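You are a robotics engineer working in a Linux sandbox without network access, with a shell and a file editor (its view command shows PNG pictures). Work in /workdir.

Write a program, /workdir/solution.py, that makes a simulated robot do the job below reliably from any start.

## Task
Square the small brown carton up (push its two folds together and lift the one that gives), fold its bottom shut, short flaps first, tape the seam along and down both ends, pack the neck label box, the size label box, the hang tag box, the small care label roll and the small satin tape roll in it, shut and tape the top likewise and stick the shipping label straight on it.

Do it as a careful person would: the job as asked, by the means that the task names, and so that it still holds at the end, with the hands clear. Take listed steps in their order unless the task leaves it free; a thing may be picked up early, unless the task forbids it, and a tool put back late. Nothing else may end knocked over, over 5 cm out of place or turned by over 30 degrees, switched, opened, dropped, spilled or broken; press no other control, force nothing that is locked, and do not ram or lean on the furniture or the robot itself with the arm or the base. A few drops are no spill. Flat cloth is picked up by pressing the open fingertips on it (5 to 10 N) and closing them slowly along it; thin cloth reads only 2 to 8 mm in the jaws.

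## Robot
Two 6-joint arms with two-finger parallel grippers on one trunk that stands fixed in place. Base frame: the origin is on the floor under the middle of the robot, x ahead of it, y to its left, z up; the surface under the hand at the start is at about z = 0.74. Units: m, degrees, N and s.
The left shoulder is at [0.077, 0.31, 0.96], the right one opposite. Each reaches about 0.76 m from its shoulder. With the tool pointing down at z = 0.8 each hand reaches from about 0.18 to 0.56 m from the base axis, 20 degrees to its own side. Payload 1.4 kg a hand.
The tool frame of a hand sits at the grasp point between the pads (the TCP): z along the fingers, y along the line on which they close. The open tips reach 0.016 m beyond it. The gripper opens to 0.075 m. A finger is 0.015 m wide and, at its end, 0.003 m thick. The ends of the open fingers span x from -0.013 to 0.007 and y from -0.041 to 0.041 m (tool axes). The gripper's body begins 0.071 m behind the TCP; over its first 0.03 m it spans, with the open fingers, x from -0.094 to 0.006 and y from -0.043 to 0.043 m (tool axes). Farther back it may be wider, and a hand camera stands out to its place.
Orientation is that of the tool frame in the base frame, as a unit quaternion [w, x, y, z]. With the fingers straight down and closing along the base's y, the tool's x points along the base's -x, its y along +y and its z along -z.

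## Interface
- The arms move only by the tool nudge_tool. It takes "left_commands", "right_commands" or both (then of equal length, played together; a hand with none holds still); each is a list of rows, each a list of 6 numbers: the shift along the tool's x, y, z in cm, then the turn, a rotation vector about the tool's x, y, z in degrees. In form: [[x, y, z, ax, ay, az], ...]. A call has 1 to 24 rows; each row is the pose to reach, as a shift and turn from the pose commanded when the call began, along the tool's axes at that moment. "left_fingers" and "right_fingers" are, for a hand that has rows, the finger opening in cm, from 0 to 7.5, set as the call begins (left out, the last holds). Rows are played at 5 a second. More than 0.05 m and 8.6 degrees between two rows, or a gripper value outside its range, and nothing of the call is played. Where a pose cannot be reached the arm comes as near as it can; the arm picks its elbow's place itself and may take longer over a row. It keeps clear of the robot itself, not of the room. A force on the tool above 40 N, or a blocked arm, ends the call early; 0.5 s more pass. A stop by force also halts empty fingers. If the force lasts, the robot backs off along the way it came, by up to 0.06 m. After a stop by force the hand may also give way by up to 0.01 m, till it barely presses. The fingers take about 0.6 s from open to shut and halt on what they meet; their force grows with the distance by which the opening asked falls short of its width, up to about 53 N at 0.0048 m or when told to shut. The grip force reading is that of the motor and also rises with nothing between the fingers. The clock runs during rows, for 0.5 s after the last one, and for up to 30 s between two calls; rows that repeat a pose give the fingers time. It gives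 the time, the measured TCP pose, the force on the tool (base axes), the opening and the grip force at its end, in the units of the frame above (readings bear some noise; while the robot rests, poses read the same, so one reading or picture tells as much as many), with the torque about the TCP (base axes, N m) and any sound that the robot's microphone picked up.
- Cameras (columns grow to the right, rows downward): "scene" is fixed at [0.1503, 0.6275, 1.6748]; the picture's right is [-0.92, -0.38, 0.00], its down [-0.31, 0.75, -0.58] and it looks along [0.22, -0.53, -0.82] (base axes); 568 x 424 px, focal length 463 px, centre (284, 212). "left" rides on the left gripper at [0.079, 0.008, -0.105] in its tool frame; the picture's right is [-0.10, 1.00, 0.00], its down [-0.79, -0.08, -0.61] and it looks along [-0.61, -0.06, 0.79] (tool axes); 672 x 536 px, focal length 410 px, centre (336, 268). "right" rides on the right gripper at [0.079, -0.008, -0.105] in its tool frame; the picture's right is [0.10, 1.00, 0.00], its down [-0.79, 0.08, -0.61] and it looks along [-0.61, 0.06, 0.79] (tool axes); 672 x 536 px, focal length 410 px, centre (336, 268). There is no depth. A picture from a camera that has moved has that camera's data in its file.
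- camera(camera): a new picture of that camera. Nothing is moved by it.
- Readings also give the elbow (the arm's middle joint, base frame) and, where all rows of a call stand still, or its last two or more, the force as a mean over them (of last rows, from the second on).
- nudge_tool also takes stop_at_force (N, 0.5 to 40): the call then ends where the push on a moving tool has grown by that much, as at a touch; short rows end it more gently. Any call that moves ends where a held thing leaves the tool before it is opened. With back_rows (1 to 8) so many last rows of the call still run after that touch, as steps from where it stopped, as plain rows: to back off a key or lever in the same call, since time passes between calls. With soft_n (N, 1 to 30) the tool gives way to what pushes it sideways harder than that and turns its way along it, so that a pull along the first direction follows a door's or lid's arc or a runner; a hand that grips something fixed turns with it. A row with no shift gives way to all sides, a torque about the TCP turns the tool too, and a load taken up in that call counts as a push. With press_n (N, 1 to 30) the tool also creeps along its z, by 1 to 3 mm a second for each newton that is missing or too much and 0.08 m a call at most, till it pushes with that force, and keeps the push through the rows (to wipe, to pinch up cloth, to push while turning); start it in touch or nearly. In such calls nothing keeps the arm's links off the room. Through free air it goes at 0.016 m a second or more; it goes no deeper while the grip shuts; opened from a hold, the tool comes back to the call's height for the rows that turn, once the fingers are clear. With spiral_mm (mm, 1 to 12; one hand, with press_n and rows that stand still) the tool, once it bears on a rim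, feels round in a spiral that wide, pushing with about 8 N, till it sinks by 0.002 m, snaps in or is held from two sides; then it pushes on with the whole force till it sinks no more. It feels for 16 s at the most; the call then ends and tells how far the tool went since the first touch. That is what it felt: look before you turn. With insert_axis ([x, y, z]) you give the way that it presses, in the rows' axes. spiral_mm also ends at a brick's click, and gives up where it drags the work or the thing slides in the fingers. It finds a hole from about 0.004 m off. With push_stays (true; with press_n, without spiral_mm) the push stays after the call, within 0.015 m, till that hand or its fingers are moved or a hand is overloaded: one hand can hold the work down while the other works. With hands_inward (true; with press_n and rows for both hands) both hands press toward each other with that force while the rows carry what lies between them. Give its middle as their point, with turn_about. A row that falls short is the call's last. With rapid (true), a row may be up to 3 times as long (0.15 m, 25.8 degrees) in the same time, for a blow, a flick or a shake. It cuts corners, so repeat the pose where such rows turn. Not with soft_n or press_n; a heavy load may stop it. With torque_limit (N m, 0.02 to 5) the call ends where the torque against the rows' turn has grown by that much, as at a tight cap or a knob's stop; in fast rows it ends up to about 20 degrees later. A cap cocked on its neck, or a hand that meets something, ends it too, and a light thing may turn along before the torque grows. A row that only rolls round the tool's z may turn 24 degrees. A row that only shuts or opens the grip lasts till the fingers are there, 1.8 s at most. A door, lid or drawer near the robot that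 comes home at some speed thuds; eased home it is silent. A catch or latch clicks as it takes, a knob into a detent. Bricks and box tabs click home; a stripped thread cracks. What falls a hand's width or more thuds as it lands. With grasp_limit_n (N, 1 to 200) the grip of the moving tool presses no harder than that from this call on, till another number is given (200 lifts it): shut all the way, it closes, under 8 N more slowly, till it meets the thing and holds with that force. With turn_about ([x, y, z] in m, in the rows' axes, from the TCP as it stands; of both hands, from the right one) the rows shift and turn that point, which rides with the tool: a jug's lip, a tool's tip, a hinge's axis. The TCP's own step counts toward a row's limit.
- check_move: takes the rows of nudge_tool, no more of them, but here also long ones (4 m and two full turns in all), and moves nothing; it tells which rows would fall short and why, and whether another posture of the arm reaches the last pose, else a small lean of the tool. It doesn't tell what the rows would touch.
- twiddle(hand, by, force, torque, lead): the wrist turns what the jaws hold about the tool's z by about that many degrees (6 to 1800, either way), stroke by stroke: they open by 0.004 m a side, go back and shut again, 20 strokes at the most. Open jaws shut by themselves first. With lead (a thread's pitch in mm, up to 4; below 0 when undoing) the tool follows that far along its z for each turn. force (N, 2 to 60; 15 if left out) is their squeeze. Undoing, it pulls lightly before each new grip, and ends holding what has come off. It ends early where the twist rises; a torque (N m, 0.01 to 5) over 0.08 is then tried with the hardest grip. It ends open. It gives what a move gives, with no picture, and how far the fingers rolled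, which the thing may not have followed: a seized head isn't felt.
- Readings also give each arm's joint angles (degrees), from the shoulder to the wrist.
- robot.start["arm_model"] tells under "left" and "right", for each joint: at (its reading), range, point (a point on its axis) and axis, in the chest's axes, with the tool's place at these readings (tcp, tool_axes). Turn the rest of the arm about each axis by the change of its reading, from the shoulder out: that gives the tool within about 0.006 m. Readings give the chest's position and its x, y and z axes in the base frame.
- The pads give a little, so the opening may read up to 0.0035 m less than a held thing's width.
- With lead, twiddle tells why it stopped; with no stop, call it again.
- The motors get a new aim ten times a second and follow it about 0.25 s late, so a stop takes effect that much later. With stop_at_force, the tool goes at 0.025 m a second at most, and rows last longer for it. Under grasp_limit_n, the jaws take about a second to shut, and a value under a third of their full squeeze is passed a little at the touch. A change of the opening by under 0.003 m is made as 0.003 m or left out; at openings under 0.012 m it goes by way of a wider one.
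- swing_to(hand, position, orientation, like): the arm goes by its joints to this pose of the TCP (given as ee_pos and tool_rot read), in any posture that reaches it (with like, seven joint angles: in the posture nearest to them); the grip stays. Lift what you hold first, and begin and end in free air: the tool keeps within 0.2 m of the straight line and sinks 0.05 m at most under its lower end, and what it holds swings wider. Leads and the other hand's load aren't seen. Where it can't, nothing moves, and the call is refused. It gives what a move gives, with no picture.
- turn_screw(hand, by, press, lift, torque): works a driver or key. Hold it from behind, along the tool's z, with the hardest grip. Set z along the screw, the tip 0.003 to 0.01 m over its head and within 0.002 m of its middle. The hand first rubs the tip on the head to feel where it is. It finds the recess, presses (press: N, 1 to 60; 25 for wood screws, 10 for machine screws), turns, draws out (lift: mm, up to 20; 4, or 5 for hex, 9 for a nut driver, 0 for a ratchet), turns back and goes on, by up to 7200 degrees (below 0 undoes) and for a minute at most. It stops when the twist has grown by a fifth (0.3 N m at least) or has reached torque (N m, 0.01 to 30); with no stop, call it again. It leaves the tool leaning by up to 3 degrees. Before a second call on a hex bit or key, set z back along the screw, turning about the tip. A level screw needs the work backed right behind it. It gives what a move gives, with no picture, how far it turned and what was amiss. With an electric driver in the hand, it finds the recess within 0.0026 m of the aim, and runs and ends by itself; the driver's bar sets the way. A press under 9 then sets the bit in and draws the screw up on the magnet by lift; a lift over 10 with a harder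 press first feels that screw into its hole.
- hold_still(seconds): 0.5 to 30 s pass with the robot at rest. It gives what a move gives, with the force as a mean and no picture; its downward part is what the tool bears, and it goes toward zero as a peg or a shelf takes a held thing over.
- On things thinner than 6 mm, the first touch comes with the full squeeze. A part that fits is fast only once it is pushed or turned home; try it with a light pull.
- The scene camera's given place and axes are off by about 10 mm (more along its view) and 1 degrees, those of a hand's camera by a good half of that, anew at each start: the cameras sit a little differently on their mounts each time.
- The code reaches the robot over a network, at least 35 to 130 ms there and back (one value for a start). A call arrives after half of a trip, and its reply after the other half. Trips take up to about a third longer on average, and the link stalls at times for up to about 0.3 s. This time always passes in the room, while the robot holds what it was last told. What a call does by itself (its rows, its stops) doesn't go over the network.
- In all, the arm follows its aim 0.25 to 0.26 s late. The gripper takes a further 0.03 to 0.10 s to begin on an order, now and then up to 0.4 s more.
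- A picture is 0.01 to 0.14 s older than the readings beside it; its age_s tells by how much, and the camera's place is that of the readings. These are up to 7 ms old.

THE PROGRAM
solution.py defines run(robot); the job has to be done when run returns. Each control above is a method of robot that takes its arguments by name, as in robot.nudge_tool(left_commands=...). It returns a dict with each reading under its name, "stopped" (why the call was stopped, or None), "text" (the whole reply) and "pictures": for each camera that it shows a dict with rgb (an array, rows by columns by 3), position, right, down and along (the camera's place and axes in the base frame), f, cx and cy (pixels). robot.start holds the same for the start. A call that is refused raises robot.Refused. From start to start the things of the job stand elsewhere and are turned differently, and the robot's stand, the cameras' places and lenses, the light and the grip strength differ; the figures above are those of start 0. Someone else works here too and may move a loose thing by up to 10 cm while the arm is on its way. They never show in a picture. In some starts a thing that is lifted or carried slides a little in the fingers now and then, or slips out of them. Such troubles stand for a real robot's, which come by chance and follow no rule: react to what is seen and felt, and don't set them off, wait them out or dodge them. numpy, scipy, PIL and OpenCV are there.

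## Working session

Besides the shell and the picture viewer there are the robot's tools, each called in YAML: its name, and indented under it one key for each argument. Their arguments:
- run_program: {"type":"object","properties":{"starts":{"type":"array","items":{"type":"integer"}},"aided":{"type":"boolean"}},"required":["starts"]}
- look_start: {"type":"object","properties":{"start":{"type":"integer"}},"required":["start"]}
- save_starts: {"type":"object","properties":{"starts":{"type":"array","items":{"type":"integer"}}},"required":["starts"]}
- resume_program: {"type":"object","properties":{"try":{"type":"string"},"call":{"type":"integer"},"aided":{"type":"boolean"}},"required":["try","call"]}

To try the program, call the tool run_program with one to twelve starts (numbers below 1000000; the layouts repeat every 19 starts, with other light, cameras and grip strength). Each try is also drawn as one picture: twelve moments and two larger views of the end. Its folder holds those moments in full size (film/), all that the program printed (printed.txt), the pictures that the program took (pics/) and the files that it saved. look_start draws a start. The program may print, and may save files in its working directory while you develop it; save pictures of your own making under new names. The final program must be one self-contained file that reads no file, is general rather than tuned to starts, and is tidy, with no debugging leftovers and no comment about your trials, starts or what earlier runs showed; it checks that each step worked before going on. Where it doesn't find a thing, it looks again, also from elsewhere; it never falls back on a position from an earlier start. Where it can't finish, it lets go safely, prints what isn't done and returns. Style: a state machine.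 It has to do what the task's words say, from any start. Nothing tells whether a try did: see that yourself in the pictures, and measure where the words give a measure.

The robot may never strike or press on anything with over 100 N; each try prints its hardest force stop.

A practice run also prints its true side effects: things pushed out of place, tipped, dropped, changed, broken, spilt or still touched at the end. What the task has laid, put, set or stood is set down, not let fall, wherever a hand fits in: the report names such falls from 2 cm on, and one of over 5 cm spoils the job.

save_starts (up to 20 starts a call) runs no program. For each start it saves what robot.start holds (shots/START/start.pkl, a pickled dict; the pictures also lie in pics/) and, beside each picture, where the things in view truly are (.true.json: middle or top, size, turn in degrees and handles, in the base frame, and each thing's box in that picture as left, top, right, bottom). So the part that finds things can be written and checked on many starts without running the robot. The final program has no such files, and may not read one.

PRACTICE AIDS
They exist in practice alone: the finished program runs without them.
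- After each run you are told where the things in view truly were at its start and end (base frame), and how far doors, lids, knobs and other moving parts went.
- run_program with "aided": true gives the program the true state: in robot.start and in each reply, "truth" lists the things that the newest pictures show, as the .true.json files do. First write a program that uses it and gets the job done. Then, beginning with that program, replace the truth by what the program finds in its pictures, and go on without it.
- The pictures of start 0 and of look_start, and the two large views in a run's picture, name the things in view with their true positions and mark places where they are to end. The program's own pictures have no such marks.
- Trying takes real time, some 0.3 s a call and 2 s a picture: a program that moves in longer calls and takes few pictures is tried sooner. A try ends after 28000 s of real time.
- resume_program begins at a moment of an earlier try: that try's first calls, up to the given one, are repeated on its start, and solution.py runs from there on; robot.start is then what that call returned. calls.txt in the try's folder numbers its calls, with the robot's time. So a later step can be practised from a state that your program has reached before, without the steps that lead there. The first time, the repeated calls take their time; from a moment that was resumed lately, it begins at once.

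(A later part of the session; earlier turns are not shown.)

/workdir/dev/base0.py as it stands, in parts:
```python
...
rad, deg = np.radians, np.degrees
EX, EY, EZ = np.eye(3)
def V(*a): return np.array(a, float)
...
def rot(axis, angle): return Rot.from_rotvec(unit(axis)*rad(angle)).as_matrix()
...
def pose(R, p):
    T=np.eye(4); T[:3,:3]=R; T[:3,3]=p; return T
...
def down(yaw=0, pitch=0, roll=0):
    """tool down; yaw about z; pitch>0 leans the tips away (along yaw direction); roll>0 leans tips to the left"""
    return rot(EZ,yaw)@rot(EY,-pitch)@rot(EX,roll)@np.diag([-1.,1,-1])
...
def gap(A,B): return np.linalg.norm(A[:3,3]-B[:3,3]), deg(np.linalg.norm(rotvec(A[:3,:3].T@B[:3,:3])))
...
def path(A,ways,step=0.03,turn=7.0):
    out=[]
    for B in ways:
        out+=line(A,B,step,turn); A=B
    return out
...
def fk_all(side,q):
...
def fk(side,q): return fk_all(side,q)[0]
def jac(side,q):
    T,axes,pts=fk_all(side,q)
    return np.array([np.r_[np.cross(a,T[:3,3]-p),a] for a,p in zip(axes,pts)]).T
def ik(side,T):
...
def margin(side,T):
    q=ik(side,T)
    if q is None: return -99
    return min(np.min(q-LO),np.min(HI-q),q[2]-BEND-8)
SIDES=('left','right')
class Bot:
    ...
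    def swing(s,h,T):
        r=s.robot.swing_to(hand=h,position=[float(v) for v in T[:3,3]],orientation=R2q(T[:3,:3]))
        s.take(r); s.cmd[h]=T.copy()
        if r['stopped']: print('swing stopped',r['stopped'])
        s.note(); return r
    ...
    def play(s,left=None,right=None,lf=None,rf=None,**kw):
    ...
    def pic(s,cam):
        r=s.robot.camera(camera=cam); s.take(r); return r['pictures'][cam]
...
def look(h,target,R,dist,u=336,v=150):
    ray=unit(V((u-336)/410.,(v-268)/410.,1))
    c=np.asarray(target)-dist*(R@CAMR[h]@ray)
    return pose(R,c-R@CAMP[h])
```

```bash
cd /workdir; python3 - <<'EOF'
import sys,pickle; sys.path.insert(0,'/workdir/dev')
from base0 import *
np.set_printoptions(suppress=True,precision=3,linewidth=200)
L=pickle.load(open('runs/004_start11/log.pkl','rb'))
for h in SIDES:
    D=[];Tq=[]
    for e in L[3::2]:
        c,m,q,F,M=e[h]
        D.append(ik(h,c)-q); Tq.append(jac(h,q).T@np.r_[F,M])
    D=np.array(D);Tq=np.array(Tq)
    print(np.c_[D,Tq].round(2))
    for j in range(6):
        A=np.c_[Tq[:,j],np.ones(len(D))]; x=np.linalg.lstsq(A,D[:,j],rcond=None)[0]
        print(h,j,'kp',1/rad(x[0]),'off',x[1],'res',np.std(A@x-D[:,j]))
# reach table
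for z in (0.76,0.80,0.85,0.9,0.95,1.0):
    row=[]
    for p in (-30,-15,0,15,30,45,60,75,90):
        ok=[r for r in np.arange(0.05,0.8,0.01) if margin('right',pose(down(0,p),V(0.06+r,-0.3,z)))>3]
        row.append(f'{p}:{min(ok):.2f}-{max(ok):.2f}' if ok else f'{p}:none')
    print(z,*row)
EOF
```

```text
[[-0.18  0.33 -0.63  0.44 -1.11 -0.93  0.48  0.59  2.08  1.18  0.19  0.1 ]
 [ 0.13  0.49  1.02 -0.87 -1.39 -0.91 -0.28 -0.43 -0.39  0.19  0.1   0.17]
 [ 0.61  0.5   1.09 -1.26  1.55  0.92 -0.05 -0.97 -1.52 -0.56  0.13 -0.2 ]
 [-0.56  0.39 -1.09  0.84 -1.48 -1.09  1.21  0.71  2.01  0.94 -0.18  0.2 ]
 [ 0.27  0.79 -0.72  0.46  1.08  0.99 -0.95  1.32  3.33  2.23  0.29 -0.19]
 [-0.09 -0.69  0.66 -1.43 -1.16 -0.62 -0.25  0.03 -1.25 -0.54  0.25  0.  ]
 [-0.69 -0.38 -0.9   1.02 -1.32 -0.92  0.45  0.63  0.92  0.15  0.03  0.02]
 [ 0.49  0.99 -1.15  0.7   1.22  1.13 -1.05  1.01  2.8   1.84  0.19 -0.18]
 [-0.22 -1.25  1.15 -0.89 -0.95  0.75  0.17 -0.7  -2.33 -1.54  0.04  0.01]
 [ 0.27  0.73 -1.08 -1.16 -0.95 -0.68  0.38  0.58  2.37  1.5  -0.31  0.27]
 [ 0.48  1.3  -1.49  1.21  1.05  1.01 -0.83  1.59  3.45  2.53  0.18 -0.41]
 [-0.08 -1.49  0.9   0.57 -0.92 -0.78 -0.46 -0.6  -2.26 -1.82  0.15  0.18]
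 [ 0.59 -0.49  1.12 -0.73  1.24  1.1  -0.1  -0.73 -1.73 -0.86  0.13 -0.09]
 [ 0.06  0.82 -0.59  0.35 -1.23 -0.74  0.98  1.67  3.46  2.81  0.15  0.24]]
left 0 kp -160.8699534103852 off 0.0684877495310624 res 0.31485071544782023
left 1 kp 88.57496115734341 off -0.07215900510287068 res 0.6070003230947743
left 2 kp -137.039725528287 off 0.20476807884118547 res 0.3917145032416351
left 3 kp 192.9632121376456 off -0.22404081637421241 res 0.7995893574056638
left 4 kp 18.93678245894966 off -0.6046625858088676 res 1.0607981175582377
left 5 kp -14.518473525528643 off -0.015576977616146289 res 0.49746383760599816
[[ 0.12  0.94 -0.41 -0.98  0.86  0.81  0.31 -0.12  1.24  0.99 -0.26  0.06]
 [ 0.14  1.12 -1.17  1.02  1.07  1.04 -0.57  1.28  3.08  2.08  0.06 -0.05]
 [-0.3  -0.81  0.97 -1.03  0.14  0.74  0.61 -0.56 -1.94 -1.   -0.34  0.  ]
 [-0.03  0.46 -1.05  1.06 -1.08 -1.   -0.67  0.81  2.2   1.16  0.36  0.02]
 [-0.6   0.69 -1.29 -0.19 -1.37 -0.92  0.84  0.78  2.42  1.43 -0.37  0.32]
 [ 0.29 -0.75  1.32  0.68  0.7   0.88 -0.47 -0.69 -2.2  -1.4   0.22 -0.28]
 [-0.64  0.88 -1.3   1.03  0.02 -1.02  1.2   0.78  2.41  1.39 -0.31  0.28]
 [ 0.19  1.06 -1.51  0.88  0.84  0.9  -0.59  1.03  2.79  1.64 -0.07  0.06]
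 [-0.18  1.04 -1.6   1.11 -0.94 -1.    0.38  1.33  3.    1.99 -0.02  0.39]
 [ 0.17 -0.4   1.04 -1.12  0.76  0.67 -0.28 -0.71 -2.01 -1.06  0.11 -0.11]
 [-0.31  1.25 -1.75  1.23 -1.1  -0.94  2.24  1.71  3.48  2.49 -0.24  0.51]
 [-0.04 -0.3   0.45 -0.58  0.79  0.81  0.21 -0.27 -1.24 -0.65 -0.19 -0.06]
 [-0.4   0.69 -1.25  0.7  -1.16 -0.82  1.05  0.86  2.41  1.21 -0.2   0.2 ]
 [ 0.29  1.   -1.04  0.75  0.66  0.79  0.66  1.08  2.96  2.05  0.13 -0.4 ]]
right 0 kp -224.6712593872543 off -0.00329811198416829 res 0.2236950990513163
right 1 kp 72.171359397479 off 0.07653254048236324 res 0.31649906806291606
right 2 kp -115.9222164619246 off 0.04308063400622169 res 0.18132840583451995
right 3 kp 127.41399710069376 off -0.0713342994911168 res 0.6435646303480732
right 4 kp 71.16211722444392 off 0.0786858097333816 res 0.8767436131064336
right 5 kp -20.510201164399817 off 0.25652747487415706 res 0.5658203863916264
0.76 -30:0.05-0.34 -15:0.05-0.42 0:0.07-0.48 15:0.13-0.55 30:0.20-0.61 45:0.26-0.67 60:0.33-0.71 75:0.48-0.74 90:0.60-0.74
0.8 -30:0.05-0.33 -15:0.05-0.41 0:0.05-0.48 15:0.10-0.54 30:0.18-0.61 45:0.25-0.67 60:0.31-0.71 75:0.44-0.75 90:0.58-0.76
0.85 -30:0.05-0.30 -15:0.05-0.39 0:0.05-0.47 15:0.05-0.53 30:0.08-0.60 45:0.20-0.66 60:0.30-0.71 75:0.36-0.75 90:0.55-0.76
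0.9 -30:0.05-0.24 -15:0.05-0.35 0:0.05-0.44 15:0.05-0.51 30:0.05-0.58 45:0.12-0.65 60:0.19-0.71 75:0.33-0.75 90:0.49-0.77
0.95 -30:none -15:0.06-0.27 0:0.05-0.40 15:0.05-0.49 30:0.05-0.56 45:0.09-0.63 60:0.17-0.69 75:0.27-0.74 90:0.36-0.77
1.0 -30:none -15:none 0:0.12-0.33 15:0.08-0.46 30:0.06-0.53 45:0.09-0.61 60:0.13-0.68 75:0.20-0.73 90:0.32-0.76
```

```bash
cd /workdir; python3 - <<'EOF'
import sys,pickle; sys.path.insert(0,'/workdir/dev')
from base0 import *
np.set_printoptions(suppress=True,precision=3,linewidth=200)
L=pickle.load(open('runs/004_start11/log.pkl','rb'))
from scipy.optimize import least_squares
data=[]
for h in SIDES:
    for e in L[1:]:
        c,m,q,F,M=e[h]
        data.append((h,rad(ik(h,c)-q),jac(h,q),F,M))
data=data[2::2]
# model: wrench = -argmin |W(J^T w - K d)|^2 + lam
def pred(x,d,J):
    K=np.array([80,80,80,x[0],x[1],x[2]])*x[5]
    tau=K*d
    A=J@J.T+np.diag([x[3]**2]*3+[x[4]**2]*3)
    return -np.linalg.solve(A,J@tau)
def res(x): return np.concatenate([(pred(x,d,J)-np.r_[F,M])*np.array([1,1,1,10,10,10]) for h,d,J,F,M in data])
r=least_squares(res,[10,10,10,.05,.05,1]); print(r.x,np.std(r.fun.reshape(-1,6),0))
# linear regression per joint
for j in range(6):
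    for h in SIDES:
        A=np.array([[ (J[:3].T@F)[j],(J[3:].T@M)[j]] for hh,d,J,F,M in data if hh==h]); y=np.array([deg(d[j]) for hh,d,J,F,M in data if hh==h])
        x=np.linalg.lstsq(A,y,rcond=None)[0]; print(j,h,x,np.std(A@x-y),np.std(y))
for h,d,J,F,M in data[:6]:
    print(deg(d),F,M,pred(r.x,d,J))
EOF
```

```text
[ 9.181 21.715 28.569 -0.288  3.136  2.449] [2.321 1.598 3.232 0.472 0.818 0.608]
0 left [-0.153  1.98 ] 0.2404123922034859 0.3929941866439682
0 right [-0.149  1.571] 0.21441748951817013 0.3255070390892734
1 left [0.77  3.831] 0.5337056332219863 0.8277535070707183
1 right [0.864 1.083] 0.32916668501055263 0.7241750267645355
2 left [-0.342  2.456] 0.3698807021965897 0.9931074880409826
2 right [-0.489  0.249] 0.2612309785877788 1.1297486424356749
3 left [ 0.078 -9.11 ] 0.2971281816896318 0.9086867516621977
3 right [ 0.292 -9.258] 0.5623388180635046 1.2215841089739559
4 left [ 0.764 -9.195] 0.1775064844808396 1.1621038566839925
4 right [  1.074 -13.55 ] 0.40371326703809157 1.228401272866026
5 left [-2.699 -6.715] 0.40761333486538803 0.9104252326397646
5 right [ -0.438 -12.871] 0.6401279190157223 1.2377294194546524
[-0.178  0.332 -0.625  0.442 -1.11  -0.925] [-4.46 -3.4  -4.64] [0.11 0.03 0.1 ] [-2.233 -1.287 -1.228  0.079  0.025  0.06 ]
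[ 0.13   0.486  1.024 -0.866 -1.39  -0.908] [-0.27  0.66  2.31] [0.08 0.17 0.1 ] [ 1.252  2.003  5.411  0.14  -0.04   0.087]
[ 0.611  0.505  1.086 -1.259  1.548  0.921] [1.01 0.56 3.76] [ 0.06  0.14 -0.14] [ 2.215  2.148  4.703 -0.026  0.024 -0.061]
[-0.565  0.386 -1.09   0.841 -1.477 -1.091] [-0.71 -5.12 -4.45] [0.08 0.02 0.14] [-2.369 -3.057 -3.569  0.064  0.019  0.029]
[ 0.269  0.789 -0.718  0.456  1.08   0.992] [-8.03  4.31 -4.11] [-0.05 -0.06 -0.11] [-3.823  2.216  1.259 -0.017 -0.017 -0.115]
[-0.093 -0.693  0.659 -1.429 -1.157 -0.621] [ 4.86 -0.05  0.01] [0.02 0.11 0.14] [ 4.501 -0.383 -1.693 -0.028  0.077  0.081]
```

```bash
cd /workdir; cat > solution.py <<'EOF'
import sys; sys.path.insert(0,'/workdir/dev')
from base0 import *
np.set_printoptions(suppress=True,precision=4,linewidth=200)
def run(robot):
    b=Bot(robot)
    C=np.array(b.truth['c back wall']['centre'])+V(0,0.07,0)
    rng=np.random.default_rng(1)
    out=[]; pics=[]
    park={'left':pose(down(30,20),V(.3,.45,1.0)),'right':pose(down(-30,20),V(.3,-.5,1.0))}
    for h in SIDES: b.swing(h,park[h])
    def jmove(P):
        rows={}
        for h,T in P.items():
            q0=ik(h,b.cmd[h]); q1=ik(h,T); n=3
            while True:
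                s=[(1-math.cos(math.pi*(i+1)/n))/2 for i in range(n)]
                R=[fk(h,q0+(q1-q0)*t) for t in s]
                if all(gap(A,B)[0]<.045 and gap(A,B)[1]<8.3 for A,B in zip([b.cmd[h]]+R,R)): break
                n+=1
            rows[h]=R+[R[-1]]
        q0={h:b.q[h].copy() for h in P}
        b.play(**rows)
        for h in P: out.append((h,q0[h],ik(h,b.cmd[h]),b.q[h].copy(),b.F[h].copy(),b.M[h].copy()))
    for h,o in (('right','left'),('left','right')):
        for i in range(16):
            while True:
                T=look(h,C+V(*rng.uniform(-.03,.03,2),0),down(rng.uniform(-90,90),rng.uniform(-25,45),rng.uniform(-25,25)),rng.uniform(.33,.45),v=140)
                if margin(h,T)>6 and T[2,3]>.84 and T[0,3]>.22 and gap(T,b.cmd[h])[1]<80: break
            while True:
                U=fk(o,ik(o,park[o])+rng.uniform(-1,1,6)*V(5,25,35,30,20,20))
                if margin(o,U)>6 and U[2,3]>.88 and U[0,3]>.22: break
            jmove({h:T,o:U})
            p=b.pic(h); pics.append((h,b.q[h].copy(),b.meas[h].copy(),p))
            if i%2: jmove({k:fk(k,ik(k,b.cmd[k])+rng.uniform(-4,4,6)) for k in SIDES})
        jmove({h:park[h]})
    pickle.dump((out,pics,robot.start['truth']),open('cal.pkl','wb'))
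EOF
```

```text
(no output)
```

run_program:
  starts: [7,9]
  aided: true

```text
start 7: the program ran to its end; ended at 129 s after 84 calls; force stops 0; side effects: none; picture: runs/005_start7/film.png
truly, at the start (base frame, m): small brown carton middle [0.335, -0.004, 0.742], turned -87.0 degrees; neck label box middle [0.322, 0.181, 0.757], turned -19.0 degrees; small brown carton inside top [0.29, -0.006, 0.818], turned -87.0 degrees; size label box middle [0.365, 0.431, 0.755], turned -167.0 degrees; hang tag box middle [0.584, 0.002, 0.758], turned -90.0 degrees; small care label roll middle [0.416, 0.265, 0.756], turned -94.0 degrees; small satin tape roll middle [0.654, 0.303, 0.756], turned -13.0 degrees; shipping label middle [0.667, -0.318, 0.815], turned -88.0 degrees; small brown carton front bottom flap middle [0.246, -0.008, 0.742], turned to 0.0 degrees (shut 90.0, open 0.0); small brown carton left bottom flap middle [0.248, 0.027, 0.748], turned to 0.0 degrees (shut 90.0, open 0.0); small brown carton left wall middle [0.333, 0.032, 0.748], turned to 2.0 degrees (shut 90.0, open 0.0); small brown carton back bottom flap middle [0.254, -0.158, 0.751], turned to 0.0 degrees (shut 90.0, open 0.0); small brown carton back wall middle [0.343, -0.153, 0.751], turned to 178.0 degrees (shut 90.0, open 0.0); small brown carton left top flap middle [0.418, 0.036, 0.748], turned to 0.0 degrees (shut 90.0, open 0.0); small brown carton front top flap middle [0.423, 0.001, 0.742], turned to 0.0 degrees (shut 90.0, open 0.0); small brown carton back top flap middle [0.431, -0.148, 0.751], turned to 0.0 degrees (shut 90.0, open 0.0)
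truly, at the end (base frame, m): small brown carton middle [0.335, -0.004, 0.742], turned -87.0 degrees; neck label box middle [0.322, 0.181, 0.757], turned -19.0 degrees; small brown carton inside top [0.29, -0.006, 0.818], turned -87.0 degrees; size label box middle [0.365, 0.431, 0.755], turned -167.0 degrees; hang tag box middle [0.584, 0.002, 0.758], turned -90.0 degrees; small care label roll middle [0.416, 0.265, 0.756], turned -94.0 degrees; small satin tape roll middle [0.654, 0.303, 0.756], turned -13.0 degrees; shipping label middle [0.667, -0.318, 0.815], turned -88.0 degrees; red tape gun middle [0.435, -0.449, 0.769], turned 11.0 degrees; small brown carton back wall middle [0.343, -0.153, 0.751], turned to 178.0 degrees (shut 90.0, open 0.0); small brown carton back bottom flap middle [0.254, -0.158, 0.751], turned to 0.0 degrees (shut 90.0, open 0.0); small brown carton back top flap middle [0.431, -0.148, 0.751], turned to 0.0 degrees (shut 90.0, open 0.0)
truly, parts that move: small brown carton front bottom flap turns from 90 (shut) to 0 (open) degrees: 0 at the start, 0 to 0 on the way, 0 at the end; small brown carton left bottom flap turns from 90 (shut) to 0 (open) degrees: 0 at the start, 0 to 0 on the way, 0 at the end; small brown carton left wall turns from 90 (shut) to 0 (open) degrees: 2 at the start, 2 to 2 on the way, 2 at the end; small brown carton back bottom flap turns from 90 (shut) to 0 (open) degrees: 0 at the start, 0 to 0 on the way, 0 at the end; small brown carton back wall turns from 90 (shut) to 0 (open) degrees: 178 at the start, 178 to 178 on the way, 178 at the end; small brown carton left top flap turns from 90 (shut) to 0 (open) degrees: 0 at the start, 0 to 0 on the way, 0 at the end; small brown carton front top flap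 turns from 90 (shut) to 0 (open) degrees: 0 at the start, 0 to 0 on the way, 0 at the end; small brown carton back top flap turns from 90 (shut) to 0 (open) degrees: 0 at the start, 0 to 0 on the way, 0 at the end

start 9: the program ran to its end; ended at 129 s after 84 calls; force stops 0; side effects: none; picture: runs/005_start9/film.png
truly, at the start (base frame, m): small brown carton middle [0.348, 0.054, 0.742], turned -92.0 degrees; neck label box middle [0.33, 0.415, 0.757], turned -146.0 degrees; small brown carton inside top [0.304, 0.056, 0.818], turned -92.0 degrees; size label box middle [0.58, 0.444, 0.755], turned -122.0 degrees; hang tag box middle [0.463, 0.244, 0.758], turned 116.0 degrees; small care label roll middle [0.346, 0.282, 0.756], turned -72.0 degrees; small satin tape roll middle [0.451, 0.374, 0.756], turned -168.0 degrees; shipping label middle [0.646, -0.269, 0.815], turned -98.0 degrees; small brown carton back bottom flap middle [0.254, -0.092, 0.751], turned to 0.0 degrees (shut 90.0, open 0.0); small brown carton front bottom flap middle [0.26, 0.057, 0.742], turned to 0.0 degrees (shut 90.0, open 0.0); small brown carton back wall middle [0.343, -0.096, 0.751], turned to 178.0 degrees (shut 90.0, open 0.0); small brown carton left bottom flap middle [0.265, 0.092, 0.748], turned to 0.0 degrees (shut 90.0, open 0.0); small brown carton left wall middle [0.35, 0.089, 0.748], turned to 2.0 degrees (shut 90.0, open 0.0); small brown carton back top flap middle [0.431, -0.099, 0.751], turned to 0.0 degrees (shut 90.0, open 0.0); small brown carton front top flap middle [0.437, 0.051, 0.742], turned to 0.0 degrees (shut 90.0, open 0.0); small brown carton left top flap middle [0.435, 0.086, 0.748], turned to 0.0 degrees (shut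 90.0, open 0.0)
truly, at the end (base frame, m): small brown carton middle [0.348, 0.054, 0.742], turned -92.0 degrees; neck label box middle [0.33, 0.415, 0.757], turned -146.0 degrees; small brown carton inside top [0.304, 0.056, 0.818], turned -92.0 degrees; size label box middle [0.58, 0.444, 0.755], turned -122.0 degrees; hang tag box middle [0.463, 0.244, 0.758], turned 116.0 degrees; small care label roll middle [0.346, 0.282, 0.756], turned -72.0 degrees; small satin tape roll middle [0.451, 0.374, 0.756], turned -168.0 degrees; shipping label middle [0.646, -0.269, 0.815], turned -98.0 degrees; red tape gun middle [0.409, -0.295, 0.769], turned 3.0 degrees; small brown carton left bottom flap middle [0.265, 0.092, 0.748], turned to 0.0 degrees (shut 90.0, open 0.0); small brown carton left wall middle [0.35, 0.089, 0.748], turned to 2.0 degrees (shut 90.0, open 0.0); small brown carton back wall middle [0.343, -0.096, 0.751], turned to 178.0 degrees (shut 90.0, open 0.0)
truly, parts that move: small brown carton back bottom flap turns from 90 (shut) to 0 (open) degrees: 0 at the start, 0 to 0 on the way, 0 at the end; small brown carton front bottom flap turns from 90 (shut) to 0 (open) degrees: 0 at the start, 0 to 0 on the way, 0 at the end; small brown carton back wall turns from 90 (shut) to 0 (open) degrees: 178 at the start, 178 to 178 on the way, 178 at the end; small brown carton left bottom flap turns from 90 (shut) to 0 (open) degrees: 0 at the start, 0 to 0 on the way, 0 at the end; small brown carton left wall turns from 90 (shut) to 0 (open) degrees: 2 at the start, 2 to 2 on the way, 2 at the end; small brown carton back top flap turns from 90 (shut) to 0 (open) degrees: 0 at the start, 0 to 0 on the way, 0 at the end; small brown carton front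 top flap turns from 90 (shut) to 0 (open) degrees: 0 at the start, 0 to 0 on the way, 0 at the end; small brown carton left top flap turns from 90 (shut) to 0 (open) degrees: 0 at the start, 0 to 0 on the way, 0 at the end
```

```bash
ls -la --time-style=full-iso /workdir/runs/*/cal.pkl /workdir/runs/*/solution.py
```

```text
-rw-r--r-- 1 agent agent     1555 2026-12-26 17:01:26.356419947 +0000 /workdir/runs/002_start0/solution.py
-rw-r--r-- 1 agent agent      710 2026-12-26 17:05:19.940529169 +0000 /workdir/runs/003_start0/solution.py
-rw-r--r-- 1 agent agent     1404 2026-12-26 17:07:29.910453201 +0000 /workdir/runs/004_start11/solution.py
-rw-r--r-- 1 agent agent 34635276 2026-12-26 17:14:32.089699069 +0000 /workdir/runs/005_start7/cal.pkl
-rw-r--r-- 1 agent agent     1781 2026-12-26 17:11:00.980353089 +0000 /workdir/runs/005_start7/solution.py
-rw-r--r-- 1 agent agent 34635276 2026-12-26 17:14:33.837699143 +0000 /workdir/runs/005_start9/cal.pkl
-rw-r--r-- 1 agent agent     1781 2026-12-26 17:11:01.201045717 +0000 /workdir/runs/005_start9/solution.py
```

```bash
cd /workdir; cat > dev/fitfric.py <<'EOF'
import sys,pickle; sys.path.insert(0,'/workdir/dev')
from base0 import *
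np.set_printoptions(suppress=True,precision=2,linewidth=200)
def grav(h,q):
    T,ax,pts=fk_all(h,q)
    B,S,E,F,W,_=pts
    ms=[(1,(S+E)/2,1.47),(2,(E+F)/2,0.98),(3,(F+W)/2,0.47),(4,W+0.03*T[:3,2],0.4),(5,W+0.09*T[:3,2],0.6)]
    return np.array([sum(np.cross(c-pts[j],V(0,0,-9.81*m))@ax[j] for k,c,m in ms if k>=j) for j in range(6)])
if __name__=='__main__':
  for run in ('005_start7','005_start9'):
    out,pics,tr=pickle.load(open(f'/workdir/runs/{run}/cal.pkl','rb'))
    for h in SIDES:
        O=[o for o in out if o[0]==h]
        q0=np.array([o[1] for o in O]); qc=np.array([o[2] for o in O]); q=np.array([o[3] for o in O]); G=np.array([grav(h,x) for x in q])
        for j in range(6):
            mv=np.abs(q[:,j]-q0[:,j]); k=mv>0.4
            s=np.sign(qc[:,j]-q0[:,j]); e=(qc-q)[:,j]
            cols=[s,np.ones(len(s))]+([s*np.abs(G[:,j]),G[:,j]] if 0<j<5 else [])+[s*np.minimum(mv,20)/20]
            A=np.array(cols).T[k]; x=np.linalg.lstsq(A,e[k],rcond=None)[0]
            print(run,h,j,k.sum(),x,'res %.2f'%np.std(A@x-e[k]),'raw %.2f'%np.sqrt(np.mean(e[k]**2)),'G',np.percentile(G[:,j],[5,95]))
EOF
python3 dev/fitfric.py
```

```text
005_start7 left 0 49 [ 0.39 -0.01  0.05] res 0.21 raw 0.46 G [0. 0.]
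005_start7 left 1 43 [ 0.39 -0.16  0.12 -0.    0.05] res 0.21 raw 1.14 G [2.57 8.96]
005_start7 left 2 47 [ 2.11 -2.24 -0.21  0.4  -0.01] res 0.36 raw 1.10 G [4.63 5.93]
005_start7 left 3 45 [ 0.5   0.07  0.32 -0.21 -0.01] res 0.36 raw 0.79 G [-0.02  1.29]
005_start7 left 4 42 [ 0.75 -0.04  0.34 -0.31  0.25] res 0.25 raw 0.99 G [-0.27  0.27]
005_start7 left 5 45 [0.73 0.02 0.07] res 0.23 raw 0.80 G [-0.  0.]
005_start7 right 0 43 [ 0.39 -0.02  0.1 ] res 0.17 raw 0.48 G [0. 0.]
005_start7 right 1 46 [ 0.5   0.22  0.09 -0.06  0.  ] res 0.28 raw 0.92 G [2.19 7.79]
005_start7 right 2 46 [ 0.59  0.21  0.08 -0.06 -0.04] res 0.29 raw 1.01 G [4.69 5.85]
005_start7 right 3 44 [ 0.88 -0.02  0.35 -0.01 -0.11] res 0.22 raw 1.00 G [0.04 1.11]
005_start7 right 4 42 [ 0.83 -0.03  0.5  -0.49  0.16] res 0.15 raw 1.06 G [-0.14  0.31]
005_start7 right 5 44 [0.61 0.02 0.16] res 0.20 raw 0.74 G [-0.  0.]
005_start9 left 0 45 [0.47 0.05 0.09] res 0.14 raw 0.51 G [0. 0.]
005_start9 left 1 45 [ 0.3  -0.24  0.1   0.05  0.05] res 0.28 raw 0.98 G [2.49 8.69]
005_start9 left 2 41 [ 1.41 -1.07 -0.09  0.16  0.05] res 0.23 raw 1.07 G [4.77 5.93]
005_start9 left 3 44 [0.9  0.   0.15 0.   0.08] res 0.24 raw 1.05 G [-0.03  1.29]
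005_start9 left 4 41 [ 0.65  0.    0.91 -0.42  0.08] res 0.14 raw 0.87 G [-0.27  0.22]
005_start9 left 5 46 [0.62 0.06 0.03] res 0.14 raw 0.65 G [-0.  0.]
005_start9 right 0 44 [ 0.42 -0.07  0.18] res 0.17 raw 0.54 G [0. 0.]
005_start9 right 1 43 [ 0.22 -0.08  0.13 -0.    0.02] res 0.20 raw 0.93 G [2.15 7.9 ]
005_start9 right 2 45 [ 0.98 -0.62 -0.04  0.09  0.2 ] res 0.20 raw 0.89 G [4.59 5.84]
005_start9 right 3 46 [ 0.54  0.03  0.2  -0.13  0.18] res 0.19 raw 0.79 G [0.06 1.19]
005_start9 right 4 45 [ 0.58 -0.02  1.14 -0.81  0.1 ] res 0.21 raw 0.87 G [-0.12  0.28]
005_start9 right 5 44 [ 0.78 -0.1   0.2 ] res 0.22 raw 0.91 G [-0.  0.]
```

```bash
cd /workdir; cat > dev/ov.py <<'EOF'
import sys,pickle,cv2; sys.path.insert(0,'/workdir/dev')
from base0 import *
out,pics,tr=pickle.load(open('/workdir/runs/005_start7/cal.pkl','rb'))
T={t['name']:t for t in tr}; c=T['small brown carton']
C=pose(rot(EZ,c['yaw']),c['centre'])
def proj(p,X):
    d=np.asarray(X)-p['position']; z=d@p['along']; return np.c_[p['cx']+p['f']*(d@p['right'])/z,p['cy']+p['f']*(d@p['down'])/z]
P=np.array([[-.11,-.122,.005],[.04,-.122,.01],[.04,-.127,.01],[.26,-.127,.01],[.26,.127,.01],[.04,.127,.01],[.04,.122,.01],[-.11,.122,.005]])
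W=P@C[:3,:3].T+C[:3,3]
ims=[]
for h,q,m,p in pics[:4]+pics[16:18]:
    im=p['rgb'][:,:,::-1].copy(); cv2.polylines(im,[proj(p,W).astype(np.int32)],True,(0,0,255),1); ims.append(im)
cv2.imwrite('/workdir/tmp/a.png',cv2.resize(np.vstack([np.hstack(ims[:3]),np.hstack(ims[3:])]),None,fx=.85,fy=.85,interpolation=cv2.INTER_AREA))
EOF
python3 dev/ov.py
```

```text
(no output)
```

View /workdir/tmp/a.png

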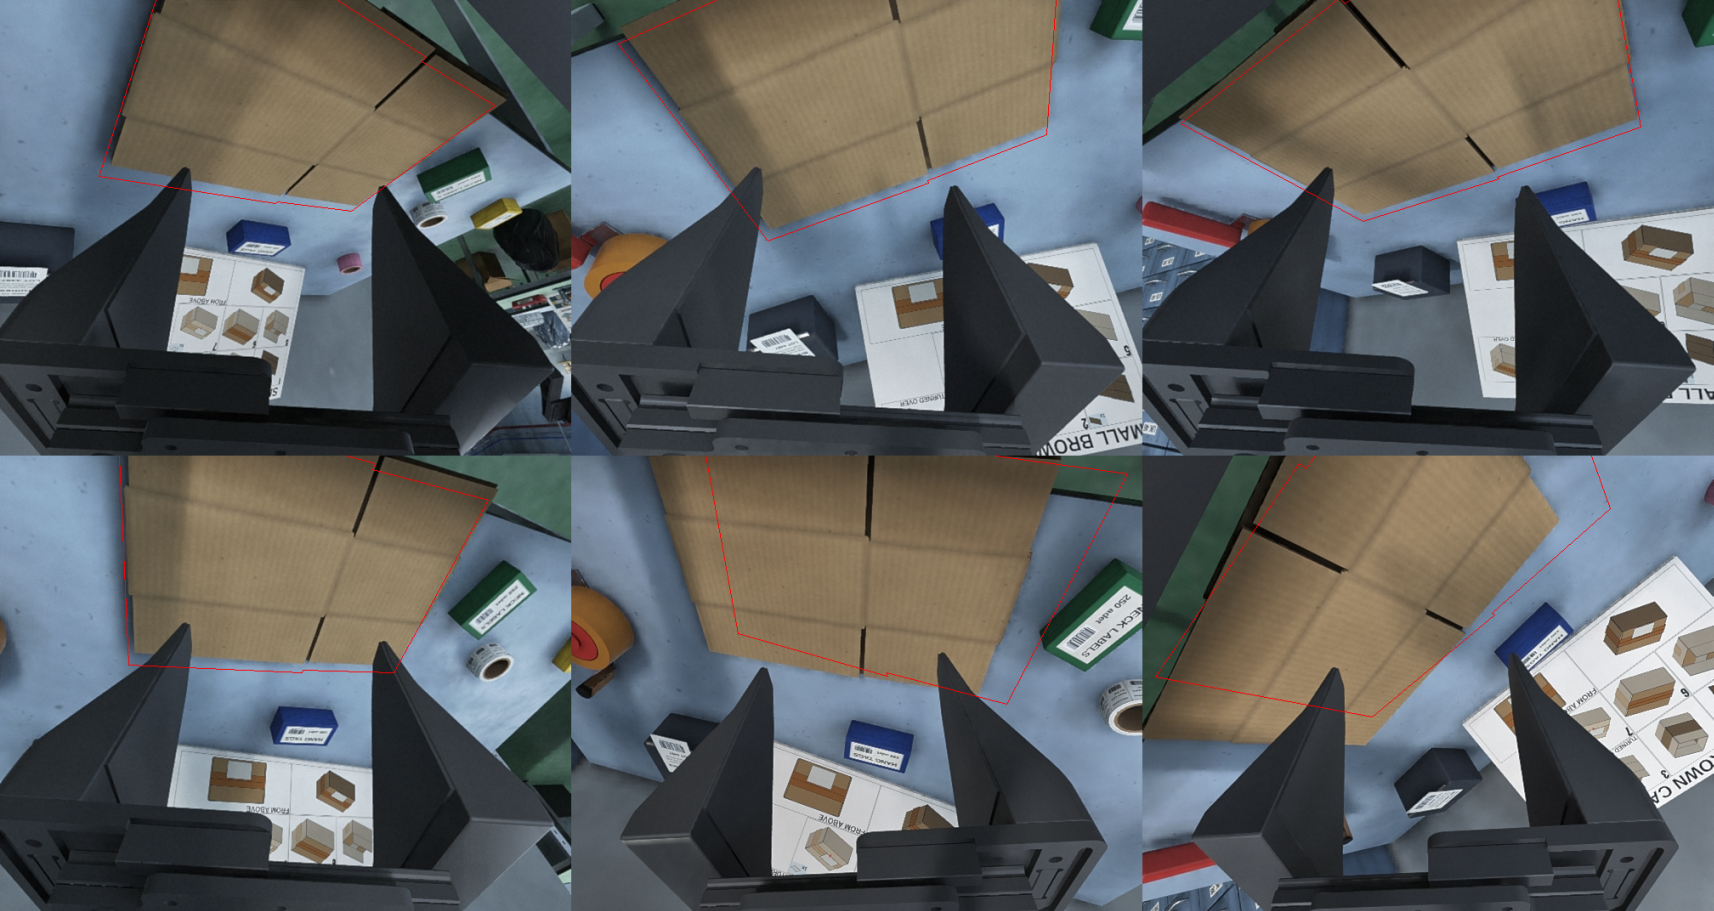

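```bash
cd /workdir; python3 - <<'EOF'
import pickle,cv2,numpy as np
out,pics,tr=pickle.load(open('/workdir/runs/005_start7/cal.pkl','rb'))
a=pics[0][3]['rgb'][:,:,::-1]; b=pics[3][3]['rgb'][:,:,::-1]
A=cv2.resize(a[30:250,110:310],None,fx=4,fy=4,interpolation=cv2.INTER_CUBIC); B=cv2.resize(a[30:250,400:600],None,fx=4,fy=4,interpolation=cv2.INTER_CUBIC)
cv2.imwrite('tmp/a.png',np.hstack([A,B]))
EOF
```

```text
(no output)
```

View /workdir/tmp/a.png

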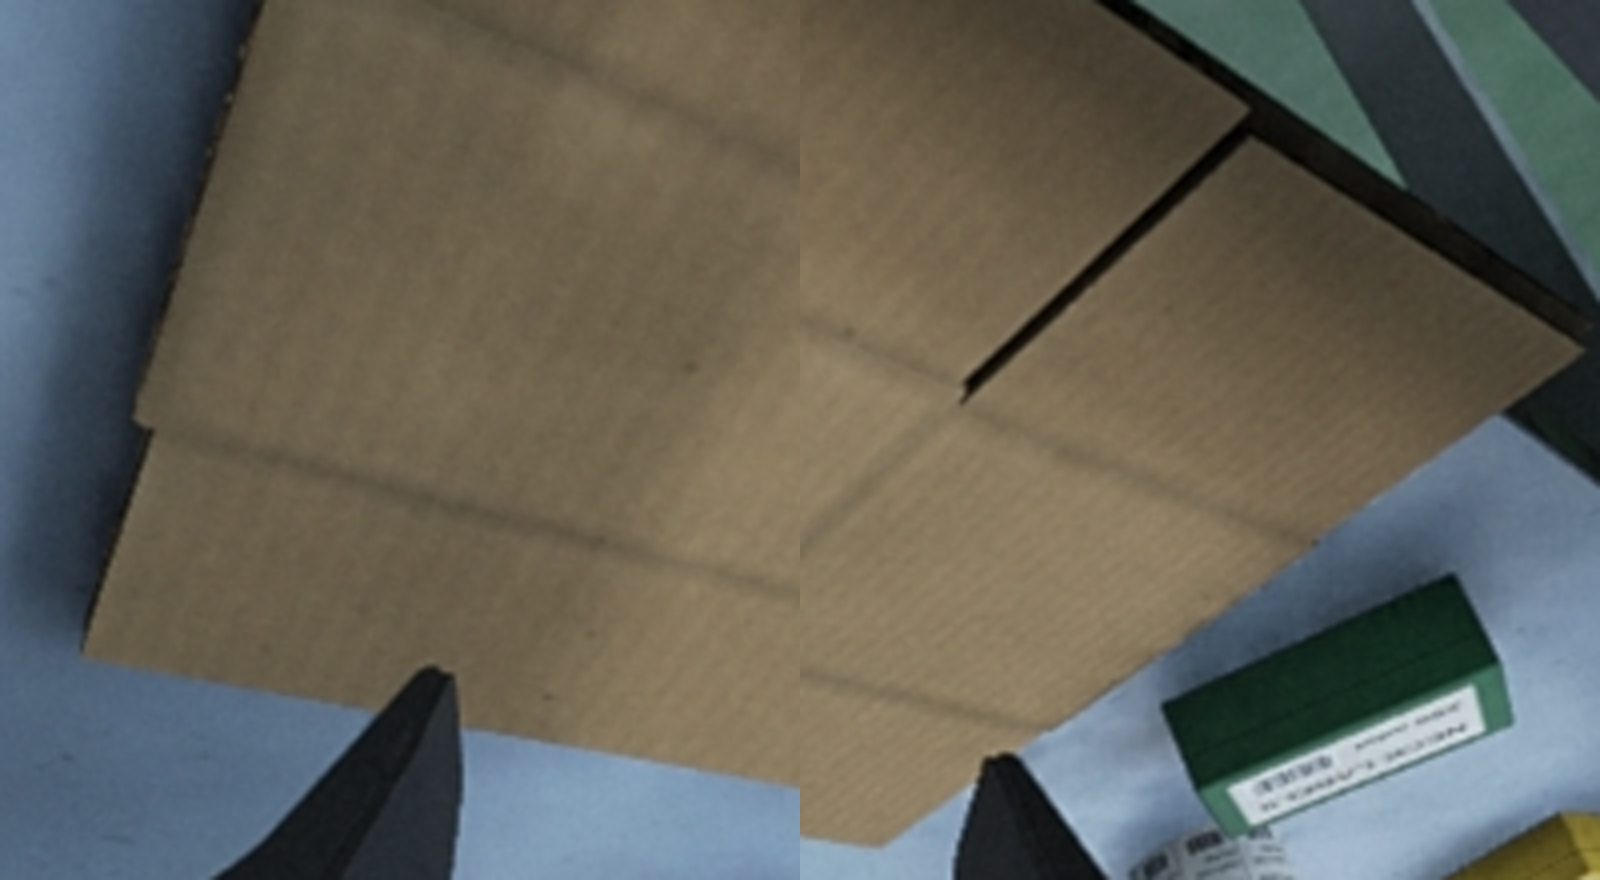

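```bash
cd /workdir; cat > dev/calfit.py <<'EOF'
import sys,pickle,cv2; sys.path.insert(0,'/workdir/dev')
from base0 import *
from fitfric import grav
from scipy.optimize import least_squares
from scipy import ndimage as ni
np.set_printoptions(suppress=True,precision=2,linewidth=200)
def contour_pts(rgb):
    f=cv2.GaussianBlur(rgb.astype(np.float32),(0,0),0.8)
    c=f[...,0]-f[...,2]; n=c/(f.sum(2)+30); g=(f[...,0]-f[...,1])/(c+1e-3)
    m=((n>0.05)&(c>12)&(g>0.05)&(g<0.65)).astype(np.uint8)
    m=cv2.morphologyEx(m,cv2.MORPH_OPEN,np.ones((3,3),np.uint8))
    k,lab,st,_=cv2.connectedComponentsWithStats(m); m=(lab==1+np.argmax(st[1:,4])).astype(np.uint8)
    cs=max(cv2.findContours(m,cv2.RETR_EXTERNAL,cv2.CHAIN_APPROX_NONE)[0],key=len)[:,0].astype(float)
    t=np.roll(cs,-4,0)-np.roll(cs,4,0); t/=np.linalg.norm(t,axis=1)[:,None]+1e-9; nn=np.c_[-t[:,1],t[:,0]]
    s=np.arange(-6,6.01,.25); P=cs[:,None]+s[None,:,None]*nn[:,None]
    pr=ni.map_coordinates(c,[P[...,1],P[...,0]],order=1); pr=np.maximum(pr,0)*2+np.minimum(pr,0)*0.5
    d=-(pr[:,4:]-pr[:,:-4]); j=d.argmax(1)+2
    pts=P[np.arange(len(P)),j]
    out=cs+5*nn; o=np.stack([ni.map_coordinates(f[...,i],[out[:,1],out[:,0]],order=1) for i in range(3)],1)
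    finger=(o.max(1)<90)&(np.abs(o[:,2]-o[:,0])<14)&(cs[:,1]>175)
    ok=(cs.min(1)>4)&(cs[:,0]<667)&~finger
    return pts[ok][::4],nn[ok][::4]
def segs(d):
    s1,s2,bl,bs,al,ar=d
    z=lambda a: 0.7465+(min(a,.04)+.11)/.15*.0055
    S=[]
    for g in(1,-1):
        pl=[(al,0),(al,.0465),(-.11+s1,.0465),(-.11+s1,bs),(.04-s1,bs),(.04-s1,.0465),(.04+s2,.0505),(.04+s2,bl),(.26-s2,bl),(.26-s2,.0505),(ar,.0505),(ar,0)]
        pl=[(a,g*b,z(a)) for a,b in pl]; S+=list(zip(pl,pl[1:]))
    return np.array(S)
def camT(p): return pose(np.column_stack([p['right'],p['down'],p['along']]),p['position'])
def resid(Tc,C,S,pts,nn,f):
    X=(S.reshape(-1,3)@C[:3,:3].T+C[:3,3]-Tc[:3,3])@Tc[:3,:3]
    U=(X[:,:2]/X[:,2:]*f+V(336,268)).reshape(-1,2,2)
    A=U[:,0];D=U[:,1]-A; L=np.linalg.norm(D,axis=1); D=D/L[:,None]
    r=pts[:,None]-A[None]; t=(r*D).sum(2); e=r[...,0]*D[:,1]-r[...,1]*D[:,0]
    dist=np.hypot(e,t-np.clip(t,0,L))+60*(np.abs(nn@D.T)>.6)
    j=dist.argmin(1); return e[np.arange(len(pts)),j]
def pert(T,x): return T@pose(Rot.from_rotvec(rad(x[3:6])).as_matrix(),x[:3]/1000)
if __name__=='__main__':
  ALL={}
  for run in sys.argv[1:]:
    out,pics,tr=pickle.load(open(f'/workdir/runs/{run}/cal.pkl','rb'))
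    T={t['name']:t for t in tr}; c=T['small brown carton']; bw=np.array(T['small brown carton back wall']['pivot'])
    yaw=deg(math.atan2(*(bw-np.array(c['centre']))[1::-1]))
    C=pose(rot(EZ,yaw),c['centre'][:2]+[0]); d0=V(.002,.003,.127,.122,-.11,.26)
    R=[]
    for h,q,m,p in pics:
        pts,nn=contour_pts(p['rgb']); T0=camT(p); x=np.zeros(6)
        for sc in (20,6,2,0.7):
            x=least_squares(lambda x:np.r_[resid(pert(T0,x),C,segs(d0),pts,nn,p['f']),x/V(10,10,10,4,4,4)*sc],x,loss='cauchy',f_scale=sc).x
        e=resid(pert(T0,x),C,segs(d0),pts,nn,p['f'])
        R.append(dict(h=h,q=q,m=m,T0=T0,x=x,pts=pts,nn=nn,f=p['f']))
        print(h,len(pts),'inl %.2f'%np.mean(abs(e)<1.5),x,q)
    ALL[run]=(C,R)
  pickle.dump(ALL,open('/workdir/tmp/calfit.pkl','wb'))
EOF
python3 dev/calfit.py 005_start7 005_start9 | awk 'NR<=10 || (NR>16 && NR<=26)'
```

```text
right 217 inl 0.95 [ 4.61 -1.83  1.24 -1.62 -1.3  -1.65] [  1.5 -26.8 136.3  54.5  65.6 -23.8]
right 183 inl 0.99 [-4.19 -4.04 -0.64 -2.35  0.52 -0.38] [ 32.6  -2.4 103.4  69.2  88.   54.3]
right 255 inl 0.93 [ 1.43 -0.44  0.79 -1.32  0.04  0.46] [ 68.8  21.2  91.5  73.6 116.8 106.6]
right 215 inl 0.96 [-1.28  1.42  3.14 -1.47 -0.2  -1.17] [ 18.   -1.7 100.4  76.6  76.9   7.5]
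right 234 inl 0.88 [-1.21  3.51  1.97 -0.77 -0.19 -1.5 ] [  4.6 -10.5 140.   30.5  56.7 -26.4]
right 229 inl 0.91 [ 3.01  0.51  0.75 -1.31 -1.13 -1.49] [ 20.5 -15.3 130.4  48.6  76.3 -22.3]
right 229 inl 0.98 [ 1.11  3.04  1.86 -1.33 -0.32 -0.41] [51.9  1.2 97.  76.2 98.4 40.8]
right 169 inl 0.99 [ 0.73  0.35 -0.44 -1.62  0.18 -0.87] [  5.9 -18.  136.4  48.8  66.2  63.3]
right 272 inl 0.97 [-0.02 -0.26  0.68 -1.65  0.03 -0.01] [ 58.1   5.2 108.1  63.1 107.2  79.7]
right 149 inl 0.98 [ 1.2  -0.84 -1.8  -1.77  0.22 -0.73] [ 21.2 -20.  110.9  70.   76.8  65.2]
left 229 inl 0.00 [ 0. -0. -0.  0.  0. -0.] [48.4  9.7 92.8 59.5 81.7 63.4]
left 242 inl 0.91 [22.5  -8.48 -3.93  2.33 -0.04  7.53] [ 72.7  25.9  87.2  61.1 118.2  35.4]
left 185 inl 0.05 [-1.03 -0.85 -0.82 -0.06  1.54  1.38] [ 73.3  32.7  74.4  70.7 120.8  53.1]
left 245 inl 0.93 [ 25.52 -12.26  -6.86   3.22  -0.8    6.57] [ 62.5  -8.1 133.6  21.9 103.2  25.2]
left 200 inl 0.97 [ 21.72  -9.52 -10.62   4.64  -2.1    4.44] [ 66.7  35.2  59.7  79.6 106.7 -11.2]
left 207 inl 0.85 [ 20.63  -5.38 -12.56   4.71  -1.49   2.38] [ 37.6   3.4 107.7  48.8  72.2 -10.4]
left 184 inl 0.88 [ 19.43  -8.12 -10.87   4.66  -1.55   3.35] [ 44.3 -18.7 122.9  46.3  83.7  -6.9]
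left 207 inl 0.97 [ 18.47 -10.74 -14.82   4.33  -2.88   1.77] [ 49.3  28.8  61.   78.2  86.2 -31.8]
left 202 inl 0.11 [-0.04  0.53  0.01  1.46  0.85  0.39] [58.  14.5 80.8 69.4 94.6  4. ]
left 215 inl 0.91 [ 23.84  -6.41 -12.23   4.75  -2.22   3.58] [56.2  8.4 88.2 69.6 94.6 -7.2]
```

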